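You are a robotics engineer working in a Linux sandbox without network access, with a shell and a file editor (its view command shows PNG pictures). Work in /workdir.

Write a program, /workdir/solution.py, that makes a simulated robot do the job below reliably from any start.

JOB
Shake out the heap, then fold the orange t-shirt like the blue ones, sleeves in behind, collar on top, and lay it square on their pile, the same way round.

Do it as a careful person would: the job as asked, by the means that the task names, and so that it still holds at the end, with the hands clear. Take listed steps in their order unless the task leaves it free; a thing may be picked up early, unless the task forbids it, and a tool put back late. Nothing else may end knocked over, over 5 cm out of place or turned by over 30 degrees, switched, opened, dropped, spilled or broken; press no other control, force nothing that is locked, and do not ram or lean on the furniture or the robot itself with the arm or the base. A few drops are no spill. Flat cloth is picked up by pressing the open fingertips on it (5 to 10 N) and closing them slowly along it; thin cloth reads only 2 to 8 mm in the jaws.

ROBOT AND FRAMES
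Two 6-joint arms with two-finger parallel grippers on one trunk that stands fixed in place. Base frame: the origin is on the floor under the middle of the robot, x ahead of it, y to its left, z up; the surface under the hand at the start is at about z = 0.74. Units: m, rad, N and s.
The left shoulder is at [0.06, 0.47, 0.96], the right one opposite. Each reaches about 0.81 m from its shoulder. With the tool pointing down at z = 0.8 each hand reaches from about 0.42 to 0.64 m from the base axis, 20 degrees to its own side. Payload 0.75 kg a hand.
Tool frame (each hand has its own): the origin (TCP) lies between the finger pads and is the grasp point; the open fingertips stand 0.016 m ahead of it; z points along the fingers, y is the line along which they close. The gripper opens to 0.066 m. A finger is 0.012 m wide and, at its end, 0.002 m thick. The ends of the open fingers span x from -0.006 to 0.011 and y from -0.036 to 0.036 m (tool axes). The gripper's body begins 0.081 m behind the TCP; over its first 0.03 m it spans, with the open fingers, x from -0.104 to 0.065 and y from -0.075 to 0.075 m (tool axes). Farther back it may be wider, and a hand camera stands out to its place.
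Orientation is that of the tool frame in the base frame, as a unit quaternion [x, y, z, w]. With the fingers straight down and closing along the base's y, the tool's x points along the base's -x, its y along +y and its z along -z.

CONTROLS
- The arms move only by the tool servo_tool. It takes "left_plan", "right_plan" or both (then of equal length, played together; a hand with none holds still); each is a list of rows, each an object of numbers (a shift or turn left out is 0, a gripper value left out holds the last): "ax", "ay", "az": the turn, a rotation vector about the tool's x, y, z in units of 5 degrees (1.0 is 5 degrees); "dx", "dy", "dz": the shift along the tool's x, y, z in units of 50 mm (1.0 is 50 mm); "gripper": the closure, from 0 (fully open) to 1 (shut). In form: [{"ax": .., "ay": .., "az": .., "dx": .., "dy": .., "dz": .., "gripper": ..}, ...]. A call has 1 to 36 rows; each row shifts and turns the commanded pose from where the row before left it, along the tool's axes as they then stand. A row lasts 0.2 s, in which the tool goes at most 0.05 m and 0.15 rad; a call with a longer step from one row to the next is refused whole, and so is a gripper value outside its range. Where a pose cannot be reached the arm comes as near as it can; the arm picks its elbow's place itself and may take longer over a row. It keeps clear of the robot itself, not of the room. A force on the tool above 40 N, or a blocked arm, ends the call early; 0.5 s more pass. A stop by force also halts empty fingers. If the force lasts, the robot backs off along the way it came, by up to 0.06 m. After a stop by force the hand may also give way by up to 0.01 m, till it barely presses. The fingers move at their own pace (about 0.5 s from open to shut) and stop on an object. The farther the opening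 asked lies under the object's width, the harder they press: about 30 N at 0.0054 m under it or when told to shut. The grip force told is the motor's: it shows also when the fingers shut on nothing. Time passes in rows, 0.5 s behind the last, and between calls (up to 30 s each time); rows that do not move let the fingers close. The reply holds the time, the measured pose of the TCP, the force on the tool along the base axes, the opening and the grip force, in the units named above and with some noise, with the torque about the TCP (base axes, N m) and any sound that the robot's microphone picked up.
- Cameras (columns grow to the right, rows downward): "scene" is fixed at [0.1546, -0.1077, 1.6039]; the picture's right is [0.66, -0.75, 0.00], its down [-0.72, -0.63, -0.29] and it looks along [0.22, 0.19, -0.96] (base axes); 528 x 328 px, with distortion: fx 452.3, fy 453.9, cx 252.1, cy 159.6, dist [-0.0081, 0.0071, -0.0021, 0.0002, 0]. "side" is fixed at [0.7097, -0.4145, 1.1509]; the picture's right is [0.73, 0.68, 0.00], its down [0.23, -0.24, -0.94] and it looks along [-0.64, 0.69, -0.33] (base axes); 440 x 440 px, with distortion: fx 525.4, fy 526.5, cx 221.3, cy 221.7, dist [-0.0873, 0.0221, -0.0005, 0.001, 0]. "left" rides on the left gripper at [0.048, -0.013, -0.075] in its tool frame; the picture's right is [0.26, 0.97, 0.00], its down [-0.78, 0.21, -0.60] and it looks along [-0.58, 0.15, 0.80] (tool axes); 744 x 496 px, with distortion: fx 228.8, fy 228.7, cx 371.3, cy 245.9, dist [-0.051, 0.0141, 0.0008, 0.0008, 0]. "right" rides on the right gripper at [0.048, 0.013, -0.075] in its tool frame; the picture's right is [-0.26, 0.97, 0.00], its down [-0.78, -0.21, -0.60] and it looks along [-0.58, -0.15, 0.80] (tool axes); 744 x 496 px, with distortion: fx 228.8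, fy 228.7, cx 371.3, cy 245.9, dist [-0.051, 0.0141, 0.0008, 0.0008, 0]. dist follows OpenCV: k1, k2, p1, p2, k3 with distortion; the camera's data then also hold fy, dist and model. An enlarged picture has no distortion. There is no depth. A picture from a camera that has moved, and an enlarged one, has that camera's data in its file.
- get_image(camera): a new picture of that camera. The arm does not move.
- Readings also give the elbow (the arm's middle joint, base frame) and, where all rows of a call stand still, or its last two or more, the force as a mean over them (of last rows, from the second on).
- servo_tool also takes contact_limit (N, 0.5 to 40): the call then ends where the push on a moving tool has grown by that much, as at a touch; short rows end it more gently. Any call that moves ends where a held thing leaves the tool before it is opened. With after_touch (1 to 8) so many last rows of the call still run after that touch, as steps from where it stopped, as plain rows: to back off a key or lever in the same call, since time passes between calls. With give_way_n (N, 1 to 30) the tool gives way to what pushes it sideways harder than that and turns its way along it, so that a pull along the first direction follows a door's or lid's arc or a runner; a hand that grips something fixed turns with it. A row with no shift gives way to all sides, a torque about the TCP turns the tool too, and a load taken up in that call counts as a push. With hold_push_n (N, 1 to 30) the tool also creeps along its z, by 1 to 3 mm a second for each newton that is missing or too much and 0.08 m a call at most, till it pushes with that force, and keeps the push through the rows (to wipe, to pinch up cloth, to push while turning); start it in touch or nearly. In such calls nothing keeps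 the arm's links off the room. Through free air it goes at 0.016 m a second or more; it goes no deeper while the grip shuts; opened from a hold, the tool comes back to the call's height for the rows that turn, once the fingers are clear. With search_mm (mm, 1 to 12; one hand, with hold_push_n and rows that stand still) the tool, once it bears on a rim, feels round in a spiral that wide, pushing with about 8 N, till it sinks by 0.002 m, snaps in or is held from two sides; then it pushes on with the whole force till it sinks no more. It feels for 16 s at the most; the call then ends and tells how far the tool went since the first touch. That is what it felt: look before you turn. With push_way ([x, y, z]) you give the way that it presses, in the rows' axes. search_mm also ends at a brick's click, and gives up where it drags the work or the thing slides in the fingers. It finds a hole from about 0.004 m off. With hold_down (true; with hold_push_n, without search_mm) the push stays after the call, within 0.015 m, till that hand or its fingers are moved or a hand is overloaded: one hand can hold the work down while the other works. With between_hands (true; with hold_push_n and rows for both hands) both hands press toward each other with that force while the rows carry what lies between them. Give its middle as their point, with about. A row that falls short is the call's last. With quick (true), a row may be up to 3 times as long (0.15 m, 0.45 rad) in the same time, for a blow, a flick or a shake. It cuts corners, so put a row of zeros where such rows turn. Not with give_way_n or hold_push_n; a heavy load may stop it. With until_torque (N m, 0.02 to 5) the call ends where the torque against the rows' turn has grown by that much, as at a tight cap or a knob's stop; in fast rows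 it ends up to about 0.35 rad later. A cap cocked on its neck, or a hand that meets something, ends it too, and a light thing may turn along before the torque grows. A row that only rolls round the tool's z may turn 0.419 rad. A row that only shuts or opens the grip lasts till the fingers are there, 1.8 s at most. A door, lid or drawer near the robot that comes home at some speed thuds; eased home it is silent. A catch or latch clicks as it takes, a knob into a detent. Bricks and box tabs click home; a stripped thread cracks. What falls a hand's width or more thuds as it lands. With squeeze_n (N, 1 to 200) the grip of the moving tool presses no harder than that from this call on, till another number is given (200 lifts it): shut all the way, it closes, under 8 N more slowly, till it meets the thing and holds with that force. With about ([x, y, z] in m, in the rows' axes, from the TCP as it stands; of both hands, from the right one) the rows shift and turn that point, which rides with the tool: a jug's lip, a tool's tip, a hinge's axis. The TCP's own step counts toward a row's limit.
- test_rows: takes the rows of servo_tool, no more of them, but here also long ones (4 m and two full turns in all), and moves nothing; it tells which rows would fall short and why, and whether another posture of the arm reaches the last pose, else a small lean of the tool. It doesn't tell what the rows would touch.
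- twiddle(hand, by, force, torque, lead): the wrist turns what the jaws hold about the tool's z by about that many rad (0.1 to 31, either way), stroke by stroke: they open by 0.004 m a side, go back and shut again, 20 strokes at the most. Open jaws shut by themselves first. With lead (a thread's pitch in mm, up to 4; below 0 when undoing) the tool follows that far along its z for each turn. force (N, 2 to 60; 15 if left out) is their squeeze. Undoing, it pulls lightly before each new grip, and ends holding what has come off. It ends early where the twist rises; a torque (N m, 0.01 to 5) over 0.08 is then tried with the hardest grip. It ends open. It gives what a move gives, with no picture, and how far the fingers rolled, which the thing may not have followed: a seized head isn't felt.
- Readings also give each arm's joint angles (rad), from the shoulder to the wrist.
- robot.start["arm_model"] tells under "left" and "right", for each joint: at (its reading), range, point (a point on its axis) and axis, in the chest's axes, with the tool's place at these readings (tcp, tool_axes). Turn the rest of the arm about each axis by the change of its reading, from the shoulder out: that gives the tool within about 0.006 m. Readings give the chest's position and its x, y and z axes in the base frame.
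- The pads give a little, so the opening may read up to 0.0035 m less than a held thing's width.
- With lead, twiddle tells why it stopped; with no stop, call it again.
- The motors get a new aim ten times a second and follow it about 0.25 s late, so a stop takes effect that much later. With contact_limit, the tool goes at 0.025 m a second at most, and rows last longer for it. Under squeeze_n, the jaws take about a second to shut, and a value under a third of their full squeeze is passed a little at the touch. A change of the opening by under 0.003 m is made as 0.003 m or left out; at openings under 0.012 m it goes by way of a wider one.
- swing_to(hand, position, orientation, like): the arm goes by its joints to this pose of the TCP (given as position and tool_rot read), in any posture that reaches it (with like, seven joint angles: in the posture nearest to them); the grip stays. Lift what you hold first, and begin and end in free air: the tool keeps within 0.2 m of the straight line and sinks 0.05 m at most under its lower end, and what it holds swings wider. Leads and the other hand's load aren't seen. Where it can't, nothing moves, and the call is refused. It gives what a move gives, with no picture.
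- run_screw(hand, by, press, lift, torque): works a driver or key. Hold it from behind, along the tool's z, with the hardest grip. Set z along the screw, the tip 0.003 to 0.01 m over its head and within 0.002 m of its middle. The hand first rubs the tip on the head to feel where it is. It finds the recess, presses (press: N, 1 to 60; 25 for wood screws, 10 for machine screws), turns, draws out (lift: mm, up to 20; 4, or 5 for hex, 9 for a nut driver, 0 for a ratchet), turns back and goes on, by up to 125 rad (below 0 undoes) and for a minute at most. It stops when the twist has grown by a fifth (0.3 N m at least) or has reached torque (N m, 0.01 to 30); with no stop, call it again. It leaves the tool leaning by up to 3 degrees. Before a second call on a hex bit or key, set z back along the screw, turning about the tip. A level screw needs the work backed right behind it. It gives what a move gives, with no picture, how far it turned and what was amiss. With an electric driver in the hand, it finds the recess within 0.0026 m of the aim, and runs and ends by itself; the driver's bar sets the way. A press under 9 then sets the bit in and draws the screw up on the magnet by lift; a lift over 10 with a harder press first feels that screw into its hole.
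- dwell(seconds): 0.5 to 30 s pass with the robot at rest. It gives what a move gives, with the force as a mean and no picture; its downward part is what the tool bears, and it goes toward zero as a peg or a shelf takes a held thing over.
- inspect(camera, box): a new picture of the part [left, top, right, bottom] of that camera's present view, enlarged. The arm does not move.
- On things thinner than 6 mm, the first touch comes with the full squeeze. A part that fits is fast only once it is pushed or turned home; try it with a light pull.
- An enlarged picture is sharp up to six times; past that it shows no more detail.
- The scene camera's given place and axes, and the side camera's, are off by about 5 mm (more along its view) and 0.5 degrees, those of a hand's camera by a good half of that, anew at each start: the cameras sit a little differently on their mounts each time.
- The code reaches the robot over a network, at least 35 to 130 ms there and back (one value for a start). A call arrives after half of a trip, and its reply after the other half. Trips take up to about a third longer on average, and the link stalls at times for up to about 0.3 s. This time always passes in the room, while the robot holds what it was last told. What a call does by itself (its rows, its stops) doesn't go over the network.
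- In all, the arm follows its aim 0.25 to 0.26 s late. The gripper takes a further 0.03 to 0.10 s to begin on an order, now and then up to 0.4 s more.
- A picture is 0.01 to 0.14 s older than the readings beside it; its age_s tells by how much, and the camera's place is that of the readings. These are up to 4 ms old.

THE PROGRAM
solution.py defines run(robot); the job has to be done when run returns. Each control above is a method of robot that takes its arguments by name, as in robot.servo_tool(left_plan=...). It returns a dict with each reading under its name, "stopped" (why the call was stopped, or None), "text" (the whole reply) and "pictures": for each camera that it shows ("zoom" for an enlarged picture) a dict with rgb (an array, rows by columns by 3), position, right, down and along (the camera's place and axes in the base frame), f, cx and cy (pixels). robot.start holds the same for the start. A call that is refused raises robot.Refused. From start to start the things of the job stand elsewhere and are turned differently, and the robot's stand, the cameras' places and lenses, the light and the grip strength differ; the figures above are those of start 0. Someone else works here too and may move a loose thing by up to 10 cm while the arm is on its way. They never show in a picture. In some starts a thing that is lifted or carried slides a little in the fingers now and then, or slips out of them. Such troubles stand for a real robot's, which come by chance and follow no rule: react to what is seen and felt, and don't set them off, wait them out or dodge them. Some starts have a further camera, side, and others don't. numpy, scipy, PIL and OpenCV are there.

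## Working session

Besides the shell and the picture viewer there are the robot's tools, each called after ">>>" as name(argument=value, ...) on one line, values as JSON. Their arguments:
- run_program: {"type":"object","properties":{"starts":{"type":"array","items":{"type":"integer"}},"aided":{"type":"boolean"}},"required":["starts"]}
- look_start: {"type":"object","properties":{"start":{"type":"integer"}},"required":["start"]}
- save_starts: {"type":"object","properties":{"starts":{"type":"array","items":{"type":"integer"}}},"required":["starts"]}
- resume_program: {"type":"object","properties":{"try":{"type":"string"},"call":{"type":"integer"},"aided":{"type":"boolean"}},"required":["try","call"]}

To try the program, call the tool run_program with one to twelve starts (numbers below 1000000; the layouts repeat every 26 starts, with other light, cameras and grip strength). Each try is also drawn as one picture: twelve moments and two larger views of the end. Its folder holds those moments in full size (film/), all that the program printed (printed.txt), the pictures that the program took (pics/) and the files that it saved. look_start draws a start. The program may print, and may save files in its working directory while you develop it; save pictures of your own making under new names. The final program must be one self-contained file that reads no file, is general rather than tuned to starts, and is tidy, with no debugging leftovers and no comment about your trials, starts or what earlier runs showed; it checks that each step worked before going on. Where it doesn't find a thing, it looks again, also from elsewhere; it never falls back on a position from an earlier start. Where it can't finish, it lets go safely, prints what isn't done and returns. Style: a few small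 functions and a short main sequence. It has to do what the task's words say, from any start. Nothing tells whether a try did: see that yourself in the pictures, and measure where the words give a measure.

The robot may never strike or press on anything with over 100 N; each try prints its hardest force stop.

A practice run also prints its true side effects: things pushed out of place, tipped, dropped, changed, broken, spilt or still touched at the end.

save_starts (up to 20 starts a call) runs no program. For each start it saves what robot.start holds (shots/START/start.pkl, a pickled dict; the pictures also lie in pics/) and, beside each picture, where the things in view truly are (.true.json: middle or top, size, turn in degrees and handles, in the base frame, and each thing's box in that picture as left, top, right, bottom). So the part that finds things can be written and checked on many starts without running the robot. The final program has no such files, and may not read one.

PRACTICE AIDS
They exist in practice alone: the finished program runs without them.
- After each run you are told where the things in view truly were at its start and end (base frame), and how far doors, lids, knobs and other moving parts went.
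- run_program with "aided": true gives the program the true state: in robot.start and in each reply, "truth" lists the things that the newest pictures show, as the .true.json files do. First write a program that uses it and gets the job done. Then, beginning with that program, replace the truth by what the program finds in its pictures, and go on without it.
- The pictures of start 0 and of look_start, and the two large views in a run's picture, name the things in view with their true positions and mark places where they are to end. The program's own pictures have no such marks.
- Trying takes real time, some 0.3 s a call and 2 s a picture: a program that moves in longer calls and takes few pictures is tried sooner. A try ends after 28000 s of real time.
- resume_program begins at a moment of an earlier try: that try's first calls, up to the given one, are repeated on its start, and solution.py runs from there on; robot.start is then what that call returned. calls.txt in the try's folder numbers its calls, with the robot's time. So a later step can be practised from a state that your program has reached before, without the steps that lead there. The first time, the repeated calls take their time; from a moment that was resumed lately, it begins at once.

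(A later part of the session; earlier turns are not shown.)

View /workdir/t.png

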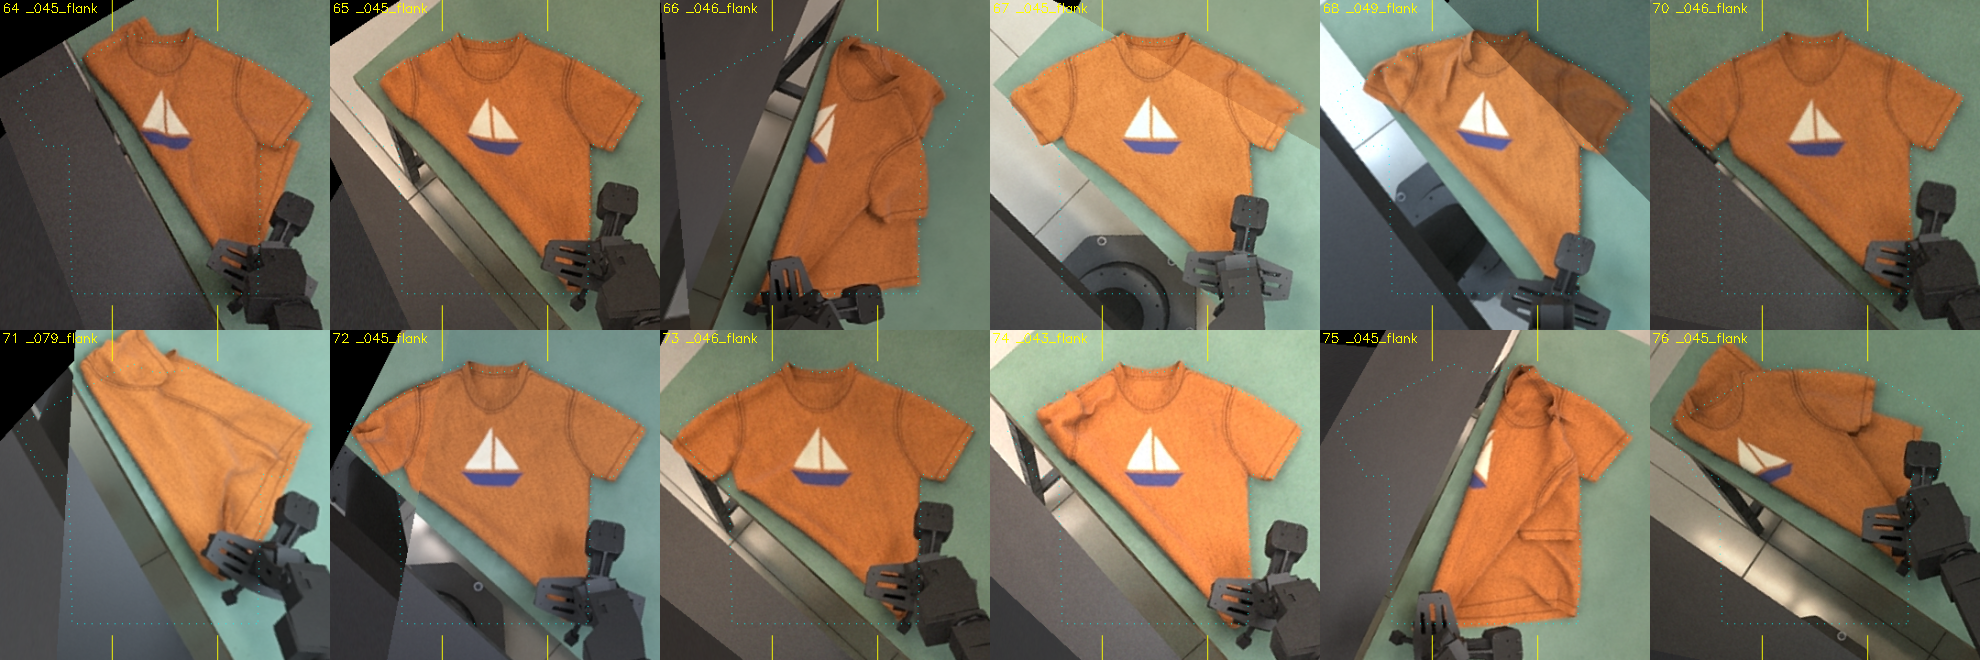

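```bash
cd /workdir && cat src/a_motion.py src/b_sight.py
```

```text
"""Shake out a heaped t-shirt, fold it like the ones on the pile and lay it on them."""
import copy
from collections import namedtuple

import cv2
import numpy as np
from scipy.ndimage import map_coordinates
from scipy.optimize import least_squares
from scipy.spatial.transform import Rotation

HANDS = ("left", "right")
SIDE = {"left": 1, "right": -1}
OTHER = {"left": "right", "right": "left"}
X, Y, Z = np.eye(3)
TABLE = 0.74                 # height of the table top
BEAM = 0.175                 # front of the beam that carries the arms
UPPER_ARM, FOREARM, HAND = 0.306, 0.300, 0.200
TIPS = 0.016                 # fingertips ahead of the tool point
HALF_JAW = 0.034             # half of the full opening
PILE = 0.05                  # height of the pile
EMPTY = 0.0007               # shut jaws that read less hold nothing


class Trouble(Exception):
    """A step did not work, but may if it is tried again."""


class Untidy(Trouble):
    """The shirt does not lie as a step needs it."""


def expect(fact, complaint):
    if not fact:
        raise Untidy(complaint)


# ---------------------------------------------------------------- geometry

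def unit(v):
    return np.asarray(v, float) / np.linalg.norm(v)


def at(xy, height=0.0):
    """The point at this height over the table."""
    return np.array([xy[0], xy[1], TABLE + height])


def flat(v):
    return np.array([v[0], v[1], 0.0])


def heading(v):
    return np.arctan2(v[1], v[0])


def toward(angle):
    return np.array([np.cos(angle), np.sin(angle)])


def leftward(v):
    return np.array([-v[1], v[0]])


def leaning(way, angle):
    """The turn that swings downward fingers by this angle toward a level direction."""
    return Rotation.from_rotvec(angle * np.cross(unit(flat(way)), Z))


def yawing(angle):
    return Rotation.from_euler("z", angle)


def down(yaw):
    """Fingers straight down, closing along the heading yaw + 90 degrees."""
    return yawing(yaw) * Rotation.from_quat([0, 1, 0, 0])


def shoulder(hand):
    return np.array([0.06, 0.47 * SIDE[hand], 0.96])


def arm_angles(hand, place, turn):
    """Room left to the arm's limits (m), the forearm's frame and the three wrist angles."""
    wrist = place - HAND * turn.apply(Z) - shoulder(hand)
    span = np.linalg.norm(wrist)
    slope = np.arctan2(np.hypot(*wrist[:2]), wrist[2])
    bend = [np.arccos(np.clip((a * a + span * span - b * b) / (2 * a * span), -1, 1))
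            for a, b in ((UPPER_ARM, FOREARM), (FOREARM, UPPER_ARM))]
    forearm = Rotation.from_euler("ZY", [heading(wrist), slope + bend[1]])
    m = (forearm.inv() * turn).as_matrix()
    roll, pitch, twist = np.arctan2(m[1, 2], m[0, 2]), np.arccos(m[2, 2]), np.arctan2(m[2, 1], -m[2, 0])
    room = min(0.6 - span, 0.2 * (1.419 - slope + bend[0]), 0.2 * (2.199 - pitch), 0.2 * (3.0 - abs(twist)))
    return room, forearm, (roll, pitch, twist)


def room(hand, place, turn):
    return arm_angles(hand, place, turn)[0]


def within_reach(hand, place, turn):
    """This orientation, with the fingers swung away from the shoulder as far as the reach asks."""
    line = unit(place - shoulder(hand))
    longest = leaning(line, -0.26).apply(line)
    swing = Rotation.align_vectors([longest], [turn.apply(Z)])[0].as_rotvec()
    for share in np.linspace(0, 1, 51):
        swung = Rotation.from_rotvec(share * swing) * turn
        if room(hand, place, swung) > 0.006:
            return swung
    raise Trouble(f"the {hand} hand cannot reach {np.round(place, 2)}")


def pinching(hand, xy, across, most_turn=80, least_lean=0):
    """Orientation with both fingertips level at xy, closing as nearly along `across` as the arm can.

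    Returns it with its awkwardness (rad), or (None, inf).
    """
    outward = heading(at(xy) - shoulder(hand))
    yaw = (heading(across) - outward) % np.pi - np.pi / 2 + outward
    choices = sorted((abs(lean) + 1.3 * abs(more), lean, more)
                     for lean in range(least_lean, 55, 3) for more in range(-most_turn, most_turn + 1, 10))
    for cost, lean, more in choices:
        way = yaw + np.radians(more)
        turn = leaning(toward(way), np.radians(lean)) * down(way)
        if all(room(hand, at(xy) - back * turn.apply(Z), turn) > 0.010 for back in (0.008, 0.07)):
            return turn, np.radians(cost)
    return None, np.inf


def pressing(hand, points, angles):
    """Orientations with level fingertips along a way, which turn by these angles and lean as little as they can."""
    outward = heading(at(points[-1]) - shoulder(hand))
    for lean in np.radians(range(24, 48, 3)):
        for more in np.radians([30, 15, 45, 0, 60, -15, -30]):
            turns = [leaning(toward(yaw), lean) * down(yaw) for yaw in outward - SIDE[hand] * more + angles - angles[-1]]
            if all(room(hand, tips_at(point, 0, turn).place, turn) > 0.008 for point, turn in zip(points, turns)):
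                return turns
    raise Trouble(f"the {hand} hand cannot slide the shirt there")


# ---------------------------------------------------------------- moving

Aim = namedtuple("Aim", "place turn grip", defaults=(None, None, None))


def tips_at(xy, height, turn):
    """The pose that has the fingertips at this height over a point."""
    return Aim(at(xy, height) - TIPS * turn.apply(Z), turn)


def between(first, last, share):
    """The pose at this share of the way between two poses."""
    swing = (first.turn.inv() * last.turn).as_rotvec()
    return Aim(first.place + share * (last.place - first.place),
               first.turn * Rotation.from_rotvec(share * swing), last.grip)


def halfway(hand, first, last):
    """The pose midway between two, on the way round that the wrist's twist allows."""
    middle = between(first, last, 0.5)
    before, twist, after = (arm_angles(hand, pose.place, pose.turn)[2][2] for pose in (first, middle, last))
    wound = abs(after - before) > 2 and abs(twist - (before + after) / 2) > 2
    return middle._replace(turn=middle.turn * yawing(np.pi)) if wound else middle


class Arms:
    """Both arms: keeps track of the commanded poses and turns ways into rows."""

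    def __init__(self, robot):
        self.robot = robot
        self.readings = robot.start
        self.aim = {hand: self.pose(hand) for hand in HANDS}

    def pose(self, hand):
        return Aim(np.array(self.readings[hand + "_position"]), Rotation.from_quat(self.readings[hand + "_tool_rot"]))

    def tips(self, hand):
        """Where the fingertips are."""
        pose = self.pose(hand)
        return pose.place + TIPS * pose.turn.apply(Z)

    def holds(self, hand):
        return EMPTY < self.readings[hand + "_opening"] < 0.02

    def push(self, hand):
        """How hard the hand presses down."""
        return self.readings[hand + "_ft_force"][2]

    def gap(self):
        return np.linalg.norm(self.pose("left").place - self.pose("right").place)

    def move(self, *legs, step=0.045, quick=False):
        """Go through legs, each a dict of hand: Aim; what an Aim leaves out stays."""
        swing = 0.42 if quick else 0.14
        hands = [hand for hand in HANDS if any(hand in leg for leg in legs)]
        wanted = {hand: self.aim[hand] for hand in hands}
        poses = [wanted]
        for leg in legs:
            goal = {}
            for hand in hands:
                place, turn, grip = leg.get(hand, Aim())
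                goal[hand] = Aim(wanted[hand].place if place is None else np.array(place, float),
                                 wanted[hand].turn if turn is None else turn, grip)
            far = any((wanted[hand].turn.inv() * goal[hand].turn).magnitude() > 1 for hand in hands)
            stages = [wanted, *[{hand: halfway(hand, wanted[hand], goal[hand]) for hand in hands}] * far, goal]
            for pose in sum((self.split(*ends, step, swing) for ends in zip(stages, stages[1:])), []):
                pose = {hand: aim._replace(turn=within_reach(hand, aim.place, aim.turn)) for hand, aim in pose.items()}
                poses += self.split(poses[-1], pose, step * 1.05, swing * 1.05)
            wanted = goal
        for first in range(0, len(poses) - 1, 36):
            self.play(poses[first:first + 37], quick)

    @staticmethod
    def split(first, last, step, swing):
        need = max(max(np.linalg.norm(last[hand].place - first[hand].place) / step,
                       (first[hand].turn.inv() * last[hand].turn).magnitude() / swing) for hand in first)
        count = max(1, int(np.ceil(need - 1e-6)))
        return [{hand: between(first[hand], last[hand], (i + 1) / count) for hand in first} for i in range(count)]

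    def play(self, poses, quick):
        plans = {hand + "_plan": [] for hand in poses[0]}
        for before, after in zip(poses, poses[1:]):
            for hand, aim in after.items():
                back = before[hand].turn.inv()
                values = [*back.apply(aim.place - before[hand].place) / 0.05,
                          *(back * aim.turn).as_rotvec(degrees=True) / 5]
                row = dict(zip(("dx", "dy", "dz", "ax", "ay", "az"), map(float, values)))
                if aim.grip is not None:
                    row["gripper"] = float(aim.grip)
                plans[hand + "_plan"].append(row)
        try:
            self.readings = self.robot.servo_tool(**plans, quick=quick)
        except self.robot.Refused as refusal:
            raise Trouble(f"a move was refused: {refusal}") from None
        why = self.readings["stopped"] or next((key for key in self.readings if "out of reach" in key), None)
        for hand, aim in poses[-1].items():
            self.aim[hand] = self.pose(hand) if why else aim._replace(grip=None)
        if why:
            raise Trouble(why)


# ---------------------------------------------------------------- seeing

UNKNOWN, GREEN, WOOD, ORANGE, BLUE, WHITE = range(6)
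HUES = np.array([[0.03, 0.04], [-0.16, 0.14], [0.23, 0.34], [0.46, 0.50], [-0.25, -0.36]], "f4")  # ln R/G, ln G/B
CELL = 0.0025
CORNER = np.array([0.10, -0.90])
GRID = CORNER + CELL * np.stack(np.mgrid[:380, :640], -1)

# Half of the flat shirt's outline (across from its middle, along from its hem), from the hem to the neck.
HALF_OUTLINE = np.array([[0, 0], [0.152, 0], [0.158, 0.245], [0.192, 0.238], [0.245, 0.322],
                         [0.14, 0.380], [0.053, 0.425], [0.03, 0.413], [0, 0.410]])
PARTS = ("hem", "side", "underarm", "cuff", "sleeve", "shoulder", "neck", "neck")
LENGTH = 0.425


def morph(mask, how, size):
    kernel = cv2.getStructuringElement(cv2.MORPH_ELLIPSE, (size, size))
    return cv2.morphologyEx(mask.astype("u1"), how, kernel) > 0


def biggest(mask):
    """The largest blob of a mask, with its holes filled."""
    blob = np.zeros(mask.shape, "u1")
    contours = cv2.findContours(mask.astype("u1"), cv2.RETR_EXTERNAL, cv2.CHAIN_APPROX_NONE)[0]
    if contours:
        cv2.drawContours(blob, [max(contours, key=cv2.contourArea)], 0, 1, -1)
    return blob > 0


def rim(inside, outside, reach=5):
    """The border cells of one mask that lie next to another."""
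    return inside & ~morph(inside, cv2.MORPH_ERODE, 3) & morph(outside, cv2.MORPH_DILATE, reach)


def sample(field, xy):
    """A field over the table's grid, read at points."""
    cells = ((np.asarray(xy) - CORNER) / CELL).reshape(-1, 2).T
    return map_coordinates(field.astype("f4"), cells, order=1, mode="nearest").reshape(np.shape(xy)[:-1])


def colours(rgb):
    """A label for each pixel, from its hue after balancing on the table's green."""
    smooth = cv2.GaussianBlur(rgb.astype("f4"), (0, 0), 0.8) + 4
    hue, light = np.log(smooth[..., :2] / smooth[..., 1:]), smooth.max(-1)
    green = (hue[..., 0] - 0.8 * hue[..., 1] < -0.15) & (hue[..., 1] > -0.05) & (light > 60)
    if green.mean() > 0.02:
        hue += HUES[GREEN] - np.median(hue[green], axis=0)
    labels = ((hue[..., None, :] - HUES) ** 2).sum(-1).argmin(-1).astype("u1")
    blend = morph(labels == ORANGE, cv2.MORPH_DILATE, 5) & ~morph(labels == WOOD, cv2.MORPH_OPEN, 5)
    labels[blend & (hue[..., 0] > 0.2)] = ORANGE
    labels[light < 45] = UNKNOWN
    if green.any():
        labels[(labels == UNKNOWN) & (light > 0.9 * np.median(light[green]))] = WHITE
    return labels


class View:
    """One picture, labelled, with the geometry of its camera."""

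    def __init__(self, picture):
        self.labels = colours(picture["rgb"])
        self.place = np.array(picture["position"])
        self.axes = np.array([picture["right"], picture["down"], picture["along"]])
        self.lens = np.array([[picture["f"], 0, picture["cx"]],
                              [0, picture.get("fy", picture["f"]), picture["cy"]], [0, 0, 1]])
        self.distortion = np.array(picture.get("dist", [0] * 5), float)

    def rays(self, mask, most=400):
        """Directions of up to so many of a mask's pixels."""
        pixels = np.argwhere(mask)[:, ::-1].astype(float)
        if not len(pixels):
            return np.zeros((0, 3))
        pixels = pixels[::1 + len(pixels) // most, None]
        seen = cv2.undistortPoints(pixels, self.lens, self.distortion)[:, 0]
        rays = np.c_[seen, np.ones(len(seen))] @ self.axes
        return rays[rays[:, 2] < -0.3 * np.linalg.norm(rays, axis=1)]

    def land(self, rays, height):
        """Where rays meet the level at this height over the table."""
        return (self.place + rays * ((TABLE + height - self.place[2]) / rays[:, 2:]))[:, :2]

    def read(self, xy, height):
        """The labels seen at points of the level at this height."""
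        seen = (np.concatenate([xy, np.full(xy.shape[:-1] + (1,), TABLE + height)], -1) - self.place) @ self.axes.T
        slant = seen[..., :2] / np.maximum(seen[..., 2:], 1e-3)
        square = np.minimum((slant ** 2).sum(-1, keepdims=True), 9)
        k1, k2 = self.distortion[:2]
        pixels = (slant * (1 + k1 * square + k2 * square ** 2) * self.lens.diagonal()[:2] + self.lens[:2, 2])
        pixels = np.clip(pixels, -9, 9999).astype("f4")
        return cv2.remap(self.labels, pixels[..., 0], pixels[..., 1], cv2.INTER_NEAREST)

    def turned(self, turn):
        """The same picture from a camera turned by this rotation vector."""
        view = copy.copy(self)
        view.axes = Rotation.from_rotvec(turn).apply(self.axes)
        return view


class Chart:
    """The table from above, pieced together from views; earlier views count first."""

    def __init__(self, views, height=0.004):
        self.labels = np.zeros(GRID.shape[:2], "u1")
        for view in views:
            fresh = view.read(GRID, height)
            vacant = morph(np.isin(self.labels, (UNKNOWN, WHITE)), cv2.MORPH_OPEN, 7) & (fresh != UNKNOWN)
            self.labels[vacant] = fresh[vacant]
        self.table = self.labels == GREEN
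        self.cloth = biggest(morph(morph(self.labels == ORANGE, cv2.MORPH_OPEN, 3), cv2.MORPH_CLOSE, 3)) & ~self.table
        self.hidden = morph(np.isin(self.labels, (UNKNOWN, WHITE)) & ~self.cloth, cv2.MORPH_OPEN, 9)
        self.outline = GRID[rim(self.cloth, self.table, 7)]
        outside = cv2.distanceTransform((~self.cloth).astype("u1"), cv2.DIST_L2, 5)
        inside = cv2.distanceTransform(self.cloth.astype("u1"), cv2.DIST_L2, 5)
        self.distance = CELL * np.where(self.cloth, 0.5 - inside, outside - 0.5)

    def area(self):
        return self.cloth.sum() * CELL ** 2

    def blind_side(self):
        """0 if the cloth's outline is seen all round, else 1 or -1 as more of it is missed on the left or right."""
        blind = GRID[rim(self.cloth, self.hidden)]
        return 0 if len(blind) < 5 else 1 if blind[:, 1].mean() > 0 else -1

    def sees(self, xy):
        """Which of these points lie clear of what is hidden."""
        return sample(morph(self.hidden, cv2.MORPH_DILATE, 9), xy) < 0.1

    def near_edge(self):
        """Where the table begins in front of the robot."""
        ahead = morph(self.table | self.cloth, cv2.MORPH_OPEN, 9) & (np.abs(GRID[..., 1]) < 0.25)
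        return np.median(GRID[ahead.argmax(0), 0, 0][ahead.any(0)])

    def shows_print(self):
        inner = self.distance < -0.01
        return (inner & np.isin(self.labels, (BLUE, WHITE))).sum() * CELL ** 2 > 6e-4

    def tip(self, way, near=None):
        """The point of the cloth's outline that lies farthest in this direction, of all or of those near a point."""
        outline = self.outline if near is None else self.outline[np.linalg.norm(self.outline - near, axis=1) < 0.06]
        if len(outline) < 10:
            raise Trouble("the shirt is not where it should be")
        score = outline @ unit(way)
        best = outline[score > score.max() - 0.004]
        return best[np.argmin(np.linalg.norm(best - best.mean(0), axis=1))]

    def edge(self, point, way, span=0.08):
        """Where the cloth ends on the line from a point in this direction."""
        line = point + np.arange(-span, span, 0.001)[:, None] * way
        covered = np.nonzero(sample(self.distance, line) < 0)[0]
        if not len(covered):
            raise Trouble("the shirt is not where it should be")
        return line[covered[-1]]


def register(view, chart, guess):
    """The turn of a hand camera that lays the cloth's outline in its view onto a chart's."""
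    rays = view.rays(rim(biggest(view.labels == ORANGE), view.labels == GREEN, 7))
    turn = guess
    for scale in (0.015, 0.005, 0.003):
        shared = rays[chart.sees(view.land(Rotation.from_rotvec(turn).apply(rays), 0.004))] if len(rays) else rays
        if len(shared) < 40:
            break

        def misfit(trial):
            spots = view.land(Rotation.from_rotvec(trial).apply(shared), 0.004)
            return np.r_[(sample(chart.distance, spots) + 0.001) / scale, (trial - guess) / 0.03]
        turn = least_squares(misfit, turn, loss="cauchy", x_scale=0.01, jac=slopes(misfit)).x
    return turn


def slopes(function, step=1e-3):
    """A Jacobian by differences that are wide enough for gridded fields."""
    return lambda x: np.stack([(function(x + d) - function(x - d)) / (2 * step) for d in step * np.eye(len(x))], 1)


def pattern():
    """Points along the flat shirt's outline, their outward normals and their parts' names."""
    points, normals, names = [], [], []
    for first, last, name in zip(HALF_OUTLINE, HALF_OUTLINE[1:], PARTS):
        count = int(np.linalg.norm(last - first) / 0.006)
        for mirror in ([1, 1], [-1, 1]):
            points += [(first + (last - first) * (i + 0.5) / count) * mirror for i in range(count)]
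            normals += [-leftward(unit(last - first)) * mirror] * count
            names += [name] * count
    return np.array(points), np.array(normals), np.array(names)


class Frame:
    """A place and a direction on the table; local points are (to the right, along)."""

    def __init__(self, origin, angle):
        self.origin, self.angle = np.array(origin, float), angle
        self.along = toward(angle)
        self.across = -leftward(self.along)

    def way(self, local):
        return np.asarray(local) @ np.array([self.across, self.along])

    def point(self, local):
        return self.origin + self.way(local)

    def local(self, xy):
        return (xy - self.origin) @ np.array([self.across, self.along]).T


class Box(Frame):
    """The rectangle round some cells of the grid, square to their midline, which runs nearly along a given direction."""

    def __init__(self, points, angle):
        if len(points) < 200:
            raise Trouble("nothing is seen to measure")
        middle, _, turn = cv2.minAreaRect(points.astype("f4"))
        rough = Frame(middle, angle + (np.radians(turn) - angle + np.pi / 4) % (np.pi / 2) - np.pi / 4)
        across, along = rough.local(points).T
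        waist = np.abs(along) < 0.33 * np.ptp(along)
        super().__init__(middle, rough.angle - np.polyfit(along[waist], across[waist], 1)[0])
        local = self.local(points)
        self.origin = self.point((local.min(0) + local.max(0)) / 2)
        self.width, self.length = np.ptp(local, axis=0) + CELL
        self.fill = len(points) * CELL ** 2 / (self.width * self.length)


class Shirt(Frame):
    """Where the flat shirt's pattern lies on the table."""
    POINTS, NORMALS, NAMES = pattern()

    @classmethod
    def parts(cls, *names, side=0):
        """A mask of the pattern's points: these parts on both sides, or on the right (1) or left (-1) one."""
        return np.isin(cls.NAMES, names) & (cls.POINTS[:, 0] * side >= 0)

    def match(self, chart, chosen, slack=0.012):
        """The share of the chosen outline, as far as it is in sight, along which the cloth really ends."""
        points, out = self.point(self.POINTS[chosen]), slack * self.way(self.NORMALS[chosen])
        seen = chart.sees(points)
        ends = (sample(chart.distance, points - out) < 0) & (sample(chart.distance, points + out) > 0)
        return (ends & seen).sum() / max(seen.sum(), 0.6 * len(seen))

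    def refined(self, chart, chosen):
        seen = chart.sees(self.point(self.POINTS[chosen]))

        def misfit(trial):
            return seen * sample(chart.distance, Shirt(trial[:2], trial[2]).point(self.POINTS[chosen])) / 0.003
        found = least_squares(misfit, [*self.origin, self.angle], loss="cauchy", x_scale=0.01, jac=slopes(misfit)).x
        return Shirt(found[:2], found[2])

    @classmethod
    def find(cls, chart, chosen, angles=range(0, 360, 4)):
        """The place where the chosen outline fits the cloth's best."""
        middle = cls.POINTS[chosen].mean(0)
        sign = cv2.resize((np.clip(-chart.distance / 0.01, -1, 1) * ~chart.hidden).astype("f4"), None, fx=0.5, fy=0.5)
        best = (-np.inf, None)
        for angle in np.radians(angles):
            trial, kernel = cls([0, 0], angle), np.zeros((141, 141), "f4")
            for depth in (-0.01, 0.01):
                cells = np.round(trial.way(cls.POINTS[chosen] + depth * cls.NORMALS[chosen] - middle) / (2 * CELL))
                np.add.at(kernel, tuple(cells.astype(int).T + 70), -np.sign(depth))
            score = cv2.filter2D(sign, -1, kernel, borderType=cv2.BORDER_REPLICATE)
            row, column = np.unravel_index(score.argmax(), score.shape)
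            if score.max() > best[0]:
                best = (score.max(), cls(GRID[2 * row, 2 * column] - trial.way(middle), angle))
        return best[1].refined(chart, chosen)


def board_rays(view):
    """Rays to the outline of the board under the pile."""
    blue = biggest(view.labels == BLUE)
    blob = biggest(morph(np.isin(view.labels, (WOOD, BLUE, ORANGE)), cv2.MORPH_CLOSE, 5) & morph(blue, cv2.MORPH_DILATE, 81))
    bare = morph(view.labels == WOOD, cv2.MORPH_DILATE, 3) & ~morph(view.labels == BLUE, cv2.MORPH_DILATE, 5)
    return view.rays(rim(blob, view.labels == GREEN) & bare)


def wrist_axes(hand, pose):
    """The axes about which the errors of the wrist's joints turn the hand."""
    forearm, tool = arm_angles(hand, pose.place, pose.turn)[1].apply(Z), pose.turn.apply(Z)
    return np.array([forearm, tool, unit(np.cross(forearm, tool))])


def wrist_errors(views, axes):
    """The errors of the wrist's joints with which these views all show the pile's board as one rectangle, and its frame."""
    rays = [board_rays(view) for view in views]
    if min(map(len, rays)) < 60:
        raise Trouble("the pile's board is not in sight")

    def misfit(trial):
        spots = np.vstack([view.land(Rotation.from_rotvec(trial[5:] @ joints).apply(seen), 0.006)
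                           for view, seen, joints in zip(views, rays, axes)])
        outside = (np.abs(Frame(trial[:2], trial[2]).local(spots)) - trial[3:5]).max(1)
        return np.r_[outside / 0.002, trial[5:] / [0.02, 0.02, 0.003]]
    middle, size, turn = cv2.minAreaRect(views[0].land(rays[0], 0.006).astype("f4"))
    found = [*middle, np.radians(turn), size[1] / 2, size[0] / 2, 0, 0, 0]
    for loss, scale in (("soft_l1", 3), ("cauchy", 1)):
        found = least_squares(misfit, found, loss=loss, f_scale=scale, x_scale=0.01).x
    return found[5:], Frame(found[:2], found[2])
```

```bash
cd /workdir && cat src/c_hands.py src/d_open.py
```

```text
# ---------------------------------------------------------------- working

# A point of the cloth's edge, the way out of the cloth there, the hand's turn and the height that the cloth lies at.
Grasp = namedtuple("Grasp", "spot out turn level", defaults=(0.0,))


def look_out(hand):
    """The pose from which a hand's camera overlooks the table without hiding it from the scene camera."""
    turn = leaning(-SIDE[hand] * Y, 0.38) * down(-SIDE[hand] * np.pi / 2)
    return Aim(np.array([0.44, 0.36 * SIDE[hand], 1.15]), turn, 0.0)


def grasp_at(hand, spot, out, most_turn=80, least_lean=0):
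    turn, _ = pinching(hand, spot, out, most_turn, least_lean)
    if turn is None:
        raise Trouble(f"the {hand} hand cannot get at {np.round(spot, 2)}")
    return Grasp(np.array(spot), unit(out), turn)


def from_aside(inward, tilt):
    """Fingers tilted from straight down toward a level way, one above the other, with the camera on the robot's side."""
    return leaning(inward, np.radians(tilt)) * down((heading(inward) % np.pi) - np.pi / 2)


def lower_tip(turn, closure):
    """From the tool point to the end of the lower finger."""
    jaws = turn.apply(Y)
    return TIPS * turn.apply(Z) - np.sign(jaws[2]) * (HALF_JAW * (1 - closure) + 0.001) * jaws


class Worker:
    """The robot's skills: looking at the table, taking cloth and letting it go."""

    def __init__(self, robot):
        self.robot = robot
        self.arms = Arms(robot)
        self.move = self.arms.move
        self.camera_turn = {hand: np.zeros(3) for hand in HANDS}
        self.wrist_errors = np.zeros(3)
        self.near_edge = None
        self.pile = None
        self.round = 0

    def view(self, camera):
        return View(self.robot.get_image(camera=camera)["pictures"][camera])

    def retire(self, hands=HANDS):
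        """Take these hands up and aside."""
        away = [hand for hand in hands if np.linalg.norm(self.arms.aim[hand].place - look_out(hand).place) > 0.005]
        if away:
            lift = {hand: Aim(at(self.arms.aim[hand].place, max(0.16, self.arms.aim[hand].place[2] - TABLE))) for hand in away}
            self.move(lift, {hand: look_out(hand) for hand in away}, step=0.09, quick=True)

    def rise(self, hands, height):
        self.move({hand: Aim(self.arms.aim[hand].place + height * Z) for hand in hands})

    def glance(self):
        return Chart([self.view("scene")])

    def survey(self, hands=HANDS, height=0.004):
        """A chart of the table; the hands' cameras add what the scene camera misses of the cloth."""
        self.retire(hands)
        views = [self.view("scene")]
        chart = Chart(views)
        for hand in sorted(hands, key=lambda hand: -SIDE[hand] * chart.blind_side()):
            if chart.blind_side() or chart.area() < 0.005:
                view = self.view(hand)
                self.camera_turn[hand] = register(view, chart, self.camera_turn[hand])
                views.append(view.turned(self.camera_turn[hand]))
                chart = Chart(views)
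        return Chart(views, height)

    def edge_shift(self, hand, grasp):
        """From the expected point of the cloth's edge to where the hand's own camera sees it."""
        out, aside = np.mgrid[-45:46, -30:31] / 1000
        shifts = out[..., None] * grasp.out + aside[..., None] * leftward(grasp.out)
        covered = morph(self.view(hand).read(grasp.spot + shifts, grasp.level + 0.004) == ORANGE, cv2.MORPH_OPEN, 7)
        best = np.unravel_index(np.argmax(np.where(covered, out - 0.7 * np.abs(aside), -1)), out.shape)
        if not covered[best] or out[best] > 0.04:
            raise Trouble("the cloth's edge is not where it was seen")
        return shifts[best]

    def pinch(self, grasps, inset=0.011, grip=0.4):
        """Press the open fingertips on the cloth's edge and close them along it."""
        place, way = {}, {}
        for hand, grasp in grasps.items():
            way[hand] = grasp.turn.apply(Z)
            slant = np.abs(grasp.turn.apply([X, Y])[:, 2]) @ [0.008, 1.4 * HALF_JAW * (1 - grip)]
            place[hand] = at(grasp.spot - inset * grasp.out, grasp.level + slant) - TIPS * way[hand]
        self.move({hand: Aim(place[hand] - 0.07 * way[hand] + 0.06 * Z, grasps[hand].turn, grip) for hand in grasps},
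                  step=0.09, quick=True)
        self.move({hand: Aim(place[hand] - 0.045 * way[hand]) for hand in grasps}, step=0.03)
        idle = {hand: self.arms.push(hand) for hand in grasps}
        for hand, grasp in grasps.items():
            lag = self.lag(hand)
            place[hand] += flat(self.edge_shift(hand, grasp)) - flat(lag) - max(0, lag[2] - 0.005) * Z
        self.move({hand: Aim(place[hand] - 0.04 * way[hand]) for hand in grasps},
                  {hand: Aim(place[hand] - 0.009 * Z) for hand in grasps}, step=0.02)
        for hand in grasps:
            place[hand] += 0.0003 * max(0, self.arms.push(hand) - idle[hand] - 9) * Z
        try:
            self.move(*[{hand: Aim(place[hand] - (0.009 - 0.001 * i) * Z, None, grip + (1 - grip) * i / 5) for hand in grasps}
                        for i in range(1, 6)])
        except Trouble:
            self.move({hand: Aim(grip=1.0) for hand in grasps})
        self.check(grasps)

    def lag(self, hand):
        """From the commanded place to the measured one."""
        return self.arms.pose(hand).place - self.arms.aim[hand].place

    def slip_out(self, ways):
        """Open tilted jaws, with the lower finger kept still, and draw them out along these level ways."""
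        held = {hand: self.arms.aim[hand] for hand in ways}
        opened = [{hand: Aim(aim.place + lower_tip(aim.turn, 1) - lower_tip(aim.turn, closure), None, closure)
                   for hand, aim in held.items()} for closure in (0.8, 0.6, 0.6)]
        self.move(*opened, {hand: Aim(aim.place + 0.055 * flat(ways[hand])) for hand, aim in opened[-1].items()}, step=0.02)
        self.rise(ways, 0.08)

    def check(self, hands):
        for hand in hands:
            if not self.arms.holds(hand):
                raise Trouble(f"the {hand} hand holds no cloth")

    def let_go(self, hands, grip=0.5):
        """Open the jaws and draw the fingers back."""
        self.move({hand: Aim(grip=grip) for hand in hands})
        self.move({hand: Aim(self.arms.aim[hand].place + 0.05 * Z - 0.04 * self.arms.aim[hand].turn.apply(Z))
                   for hand in hands}, step=0.03)

    def brush_off(self, ways):
        """Open the jaws and leave along these level ways, which lays the held edge flat."""
        self.move({hand: Aim(grip=0.6) for hand in ways})
        places = {hand: self.arms.aim[hand].place for hand in ways}
        self.move(*[{hand: Aim(places[hand] + ahead * flat(ways[hand]) + height * Z) for hand in ways}
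                    for ahead, height in ((0.005, 0.012), (0.03, 0.022), (0.04, 0.08))], step=0.025)

    def release(self):
        """Lower what the hands hold to the table and let go of it."""
        held = [hand for hand in HANDS if self.arms.holds(hand)]
        if any(self.arms.tips(hand)[2] > TABLE + 0.15 or self.arms.tips(hand)[0] < self.near_edge + 0.04 for hand in held):
            self.move(*[{hand: Aim(at([self.near_edge + ahead, 0.12 * SIDE[hand]], height), down(-0.6 * SIDE[hand])) for hand in held}
                        for ahead, height in ((0.1, 0.35), (0.25, 0.5), (0.17, 0.1))])
        low = [hand for hand in HANDS if self.arms.tips(hand)[2] < TABLE + 0.25]
        if low:
            self.let_go(low, 0.0)
        self.retire()

    def slide(self, start, goal, spots):
        """Press each hand's open fingertips on its spot of the cloth and slide the cloth from one frame to another."""
        shares = np.linspace(0, 1, 10)
        angles = start.angle + shares * (goal.angle - start.angle)
        frames = [Frame(start.origin + share * (goal.origin - start.origin), angle) for share, angle in zip(shares, angles)]
        lags = self.sweep({hand: [frame.point(spot) for frame in frames] for hand, spot in spots.items()}, angles)
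        self.move({hand: Aim(self.arms.aim[hand].place - flat(self.lag(hand) - lags[hand])) for hand in spots})
        self.lift_off(spots)

    def sweep(self, points, angles):
        """Press open fingertips on the cloth and move them through these points; gives their lags at the first."""
        turns = {hand: pressing(hand, points[hand], angles) for hand in points}

        def leg(i, height):
            return {hand: tips_at(points[hand][i], height, turns[hand][i])._replace(grip=0.0) for hand in points}
        self.move(leg(0, 0.12), step=0.09, quick=True)
        self.move(leg(0, 0.04), leg(0, -0.004), step=0.025)
        lags = {hand: self.lag(hand) for hand in points}
        self.move(*[leg(i, -0.004) for i in range(1, len(angles))], step=0.025)
        return lags

    def lift_off(self, hands):
        self.move({hand: Aim(self.arms.pose(hand).place + 0.07 * Z) for hand in hands})

    def stretch(self, widest, step=0.026):
        """Draw the hands apart till the cloth between them is taut; gives their distance then."""
        places = {hand: self.arms.aim[hand].place for hand in HANDS}
        middle, line = sum(places.values()) / 2, places["left"] - places["right"]
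        for width in np.arange(np.linalg.norm(line) + step, widest, step):
            self.move({hand: Aim(middle + SIDE[hand] * width / 2 * unit(line)) for hand in HANDS})
            if width - self.arms.gap() > 0.02:
                break
        self.check(HANDS)
        return self.arms.gap()

    def shake(self, hands, depth=0.11):
        top = {hand: Aim(self.arms.aim[hand].place) for hand in hands}
        low = {hand: Aim(top[hand].place - depth * Z) for hand in hands}
        self.move(*[low, low, top, top] * 2, step=0.14, quick=True)
        self.check(hands)


# ---------------------------------------------------------------- opening the shirt

FLANK = Shirt.parts("neck", "shoulder") | Shirt.parts("sleeve", "cuff", "side", side=1)
SPREAD = Shirt.parts("neck", "hem") | Shirt.parts("shoulder", "sleeve", "cuff", "side", side=1)


def handy_tip(chart, hand, ways):
    """The grasp of the cloth's farthest tip in the first of these directions that the hand reaches well, or None."""
    for way in ways:
        turn, awkwardness = pinching(hand, chart.tip(way), way)
        if awkwardness < 0.8:
            return Grasp(chart.tip(way), way, turn)
    return None


def take_tip(worker, hand, *ways):
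    """Pinch the cloth's farthest tip in one of these directions, or else the one on the hand's own side."""
    own = np.array([0.0, SIDE[hand]])
    for _ in range(3):
        worker.retire([hand])
        chart = worker.glance() if worker.arms.holds(OTHER[hand]) else worker.survey()
        grasp = handy_tip(chart, hand, ways) or grasp_at(hand, chart.tip(own), own)
        try:
            return worker.pinch({hand: grasp}, inset=0.014)
        except Trouble:
            worker.let_go([hand])
    raise Trouble(f"the {hand} hand gets no hold of the shirt")


def bring_over(worker):
    """Lift what the right hand holds and lay it down in the middle of the table, with the held part to the left."""
    worker.rise(["right"], 0.1)
    start = worker.arms.aim["right"].place
    worker.move({"right": Aim(at(start, 0.36))},
                *[{"right": Aim(at([worker.near_edge + 0.13, y], height), down(0.8))} for y, height in ((-0.12, 0.5), (0.07, 0.05))])
    worker.let_go(["right"])
    worker.retire()


def hang_out(worker, hand):
    """Lift the cloth clear, shake it and lower it sideways, so that its far corner trails on the table."""
    def place(y, height):
        return at([worker.near_edge + 0.13, y * SIDE[hand]], height)
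    outward = place(0, 0) - shoulder(hand)
    worker.rise([hand], 0.1)
    worker.move({hand: Aim(place(0.03, 0.62), leaning(outward, 1.2) * down(heading(outward)))})
    worker.shake([hand])
    worker.move({hand: Aim(place(-0.08, 0.57))}, {hand: Aim(place(0.15, 0.32))},
                {hand: Aim(place(0.28, 0.24), leaning(outward, 0.8) * down(heading(outward) / 2))}, step=0.035)
    worker.check([hand])


def ways_to_sleeve(worker, chart):
    """Directions in which a sleeve sticks out; where none can be made out, another direction each round."""
    flanks = [(side, Shirt.parts("neck", "shoulder") | Shirt.parts("sleeve", "cuff", "side", side=side)) for side in (1, -1)]
    found = [(Shirt.find(chart, chosen), side, chosen) for side, chosen in flanks]
    shirt, side, chosen = max(found, key=lambda fit: fit[0].match(chart, fit[2]))
    say('top',side,round(np.degrees(shirt.angle)),shirt.match(chart, chosen),chart.area()) #dev
    if chart.area() > 0.06 and shirt.match(chart, chosen) > 0.6:
        return [unit(shirt.way([across, 1])) for across in (2 * side, -2 * side, 0)]
    return [toward(np.pi / 2 - 2.4 * worker.round + more) for more in (0, 0.5, -0.5)]


def take_top(worker):
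    """Get a sleeve, or at least a corner, into the left hand; the right one fetches it if need be."""
    chart = worker.survey()
    ways = ways_to_sleeve(worker, chart)
    if not handy_tip(chart, "left", ways) and handy_tip(chart, "right", [*ways, -X[:2]]):
        take_tip(worker, "right", *ways, -X[:2])
        bring_over(worker)
        ways = []
    take_tip(worker, "left", *ways)


def shake_out(worker, _):
    """Let the cloth hang from each hand in turn till they hold far corners, stretch it and lay it down.

    The right hand keeps its corner.
    """
    def both(x, height):
        middle = worker.near_edge - 0.15
        return {hand: Aim(at([x, middle + SIDE[hand] * width / 2], height), down(-0.6 * SIDE[hand])) for hand in HANDS}
    take_top(worker)
    hang_out(worker, "left")
    take_tip(worker, "right")
    worker.let_go(["left"])
    worker.retire(["left"])
    hang_out(worker, "right")
    take_tip(worker, "left")
    worker.rise(["left"], 0.1)
    width = min(0.40, worker.arms.gap())
    worker.move(both(0.50, 0.44))
    width = worker.stretch(0.58) - 0.01
    say('diagonal',round(width,3)) #dev
    worker.move(both(0.64, 0.38), both(0.57, 0.26), both(worker.near_edge + 0.06, 0.04))
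    worker.let_go(["left"], 0.3)


def take_flank(worker):
    """Get the far sleeve into the left hand and the hem's corner of the same side into the right."""
    holding = worker.arms.holds("right")
    chart = worker.survey(["left"] if holding else HANDS)
    shirt = Shirt.find(chart, FLANK, range(10, 152, 4))
    say('flank',round(shirt.match(chart, FLANK),2),round(np.degrees(shirt.angle)),shirt.local(worker.arms.tips("right")[:2]).round(3)); snap('flank',shirt) #dev
    expect(shirt.match(chart, FLANK) > (0.42 if holding else 0.55), "the shirt has not fallen open")
    up, off, corner = shirt.way(unit([1, 2])), shirt.way(unit([1, -1])), shirt.point(HALF_OUTLINE[1])
    grasps = {"left": grasp_at("left", chart.edge(shirt.point([0.20, 0.347]), up, 0.04), up, 50)}
    if not holding:
        grasps["right"] = grasp_at("right", chart.tip(off, corner), off)
    elif np.linalg.norm(worker.arms.tips("right")[:2] - corner) > 0.075:
        raise Trouble("the right hand has not got the hem's corner")
    worker.pinch(grasps)
    worker.rise(HANDS, 0.08)


def spread(worker):
    """Shake the shirt by its flank and lay it across the table toward the robot; the hands keep their hold."""
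    bed = Frame([max(0.49, worker.near_edge + 0.215), -0.225], np.radians(100))

    def both(across, height, hanging=1.0):
        lead = {"left": 0.048, "right": 0.0}
        return {hand: Aim(at(bed.point([across - lead[hand] * (1 - hanging), 0.175 + SIDE[hand] * width / 2]),
                             height + lead[hand] * hanging), down(bed.angle - np.pi / 2 - 0.3 * SIDE[hand])) for hand in HANDS}
    width = 0.28
    worker.move(both(0.0, 0.45))
    width = worker.stretch(0.42) - 0.02
    worker.move(both(0.0, 0.45))
    worker.shake(HANDS, 0.05)
    far = min(0.26, 0.745 - bed.origin[0])
    worker.move(both(far, 0.41), both(far - 0.01, 0.36), both(far - 0.12, 0.22), both(0.0, 0.10, 0.5), both(-0.08, 0.045, 0),
                both(-0.14, 0.025, 0), step=0.04)
    worker.check(HANDS)


def lay_flat(worker, _):
    """Spread the shirt on its face with its collar to the left, and fold its near side in."""
    take_flank(worker)
    spread(worker)
    chart = worker.glance()
    shirt = Shirt.find(chart, SPREAD, range(96, 110, 4))
    say('spread',shirt.origin.round(3),round(np.degrees(shirt.angle)),round(shirt.match(chart,SPREAD,0.025),2),chart.shows_print(),[shirt.local(worker.arms.tips(h)[:2]).round(3) for h in HANDS]); snap('spread',shirt) #dev
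    if chart.shows_print() or shirt.match(chart, SPREAD, 0.025) < 0.55:
        raise Trouble("the shirt does not lie flat on its face")
    fold_near_side(worker, shirt)
    return shirt
```

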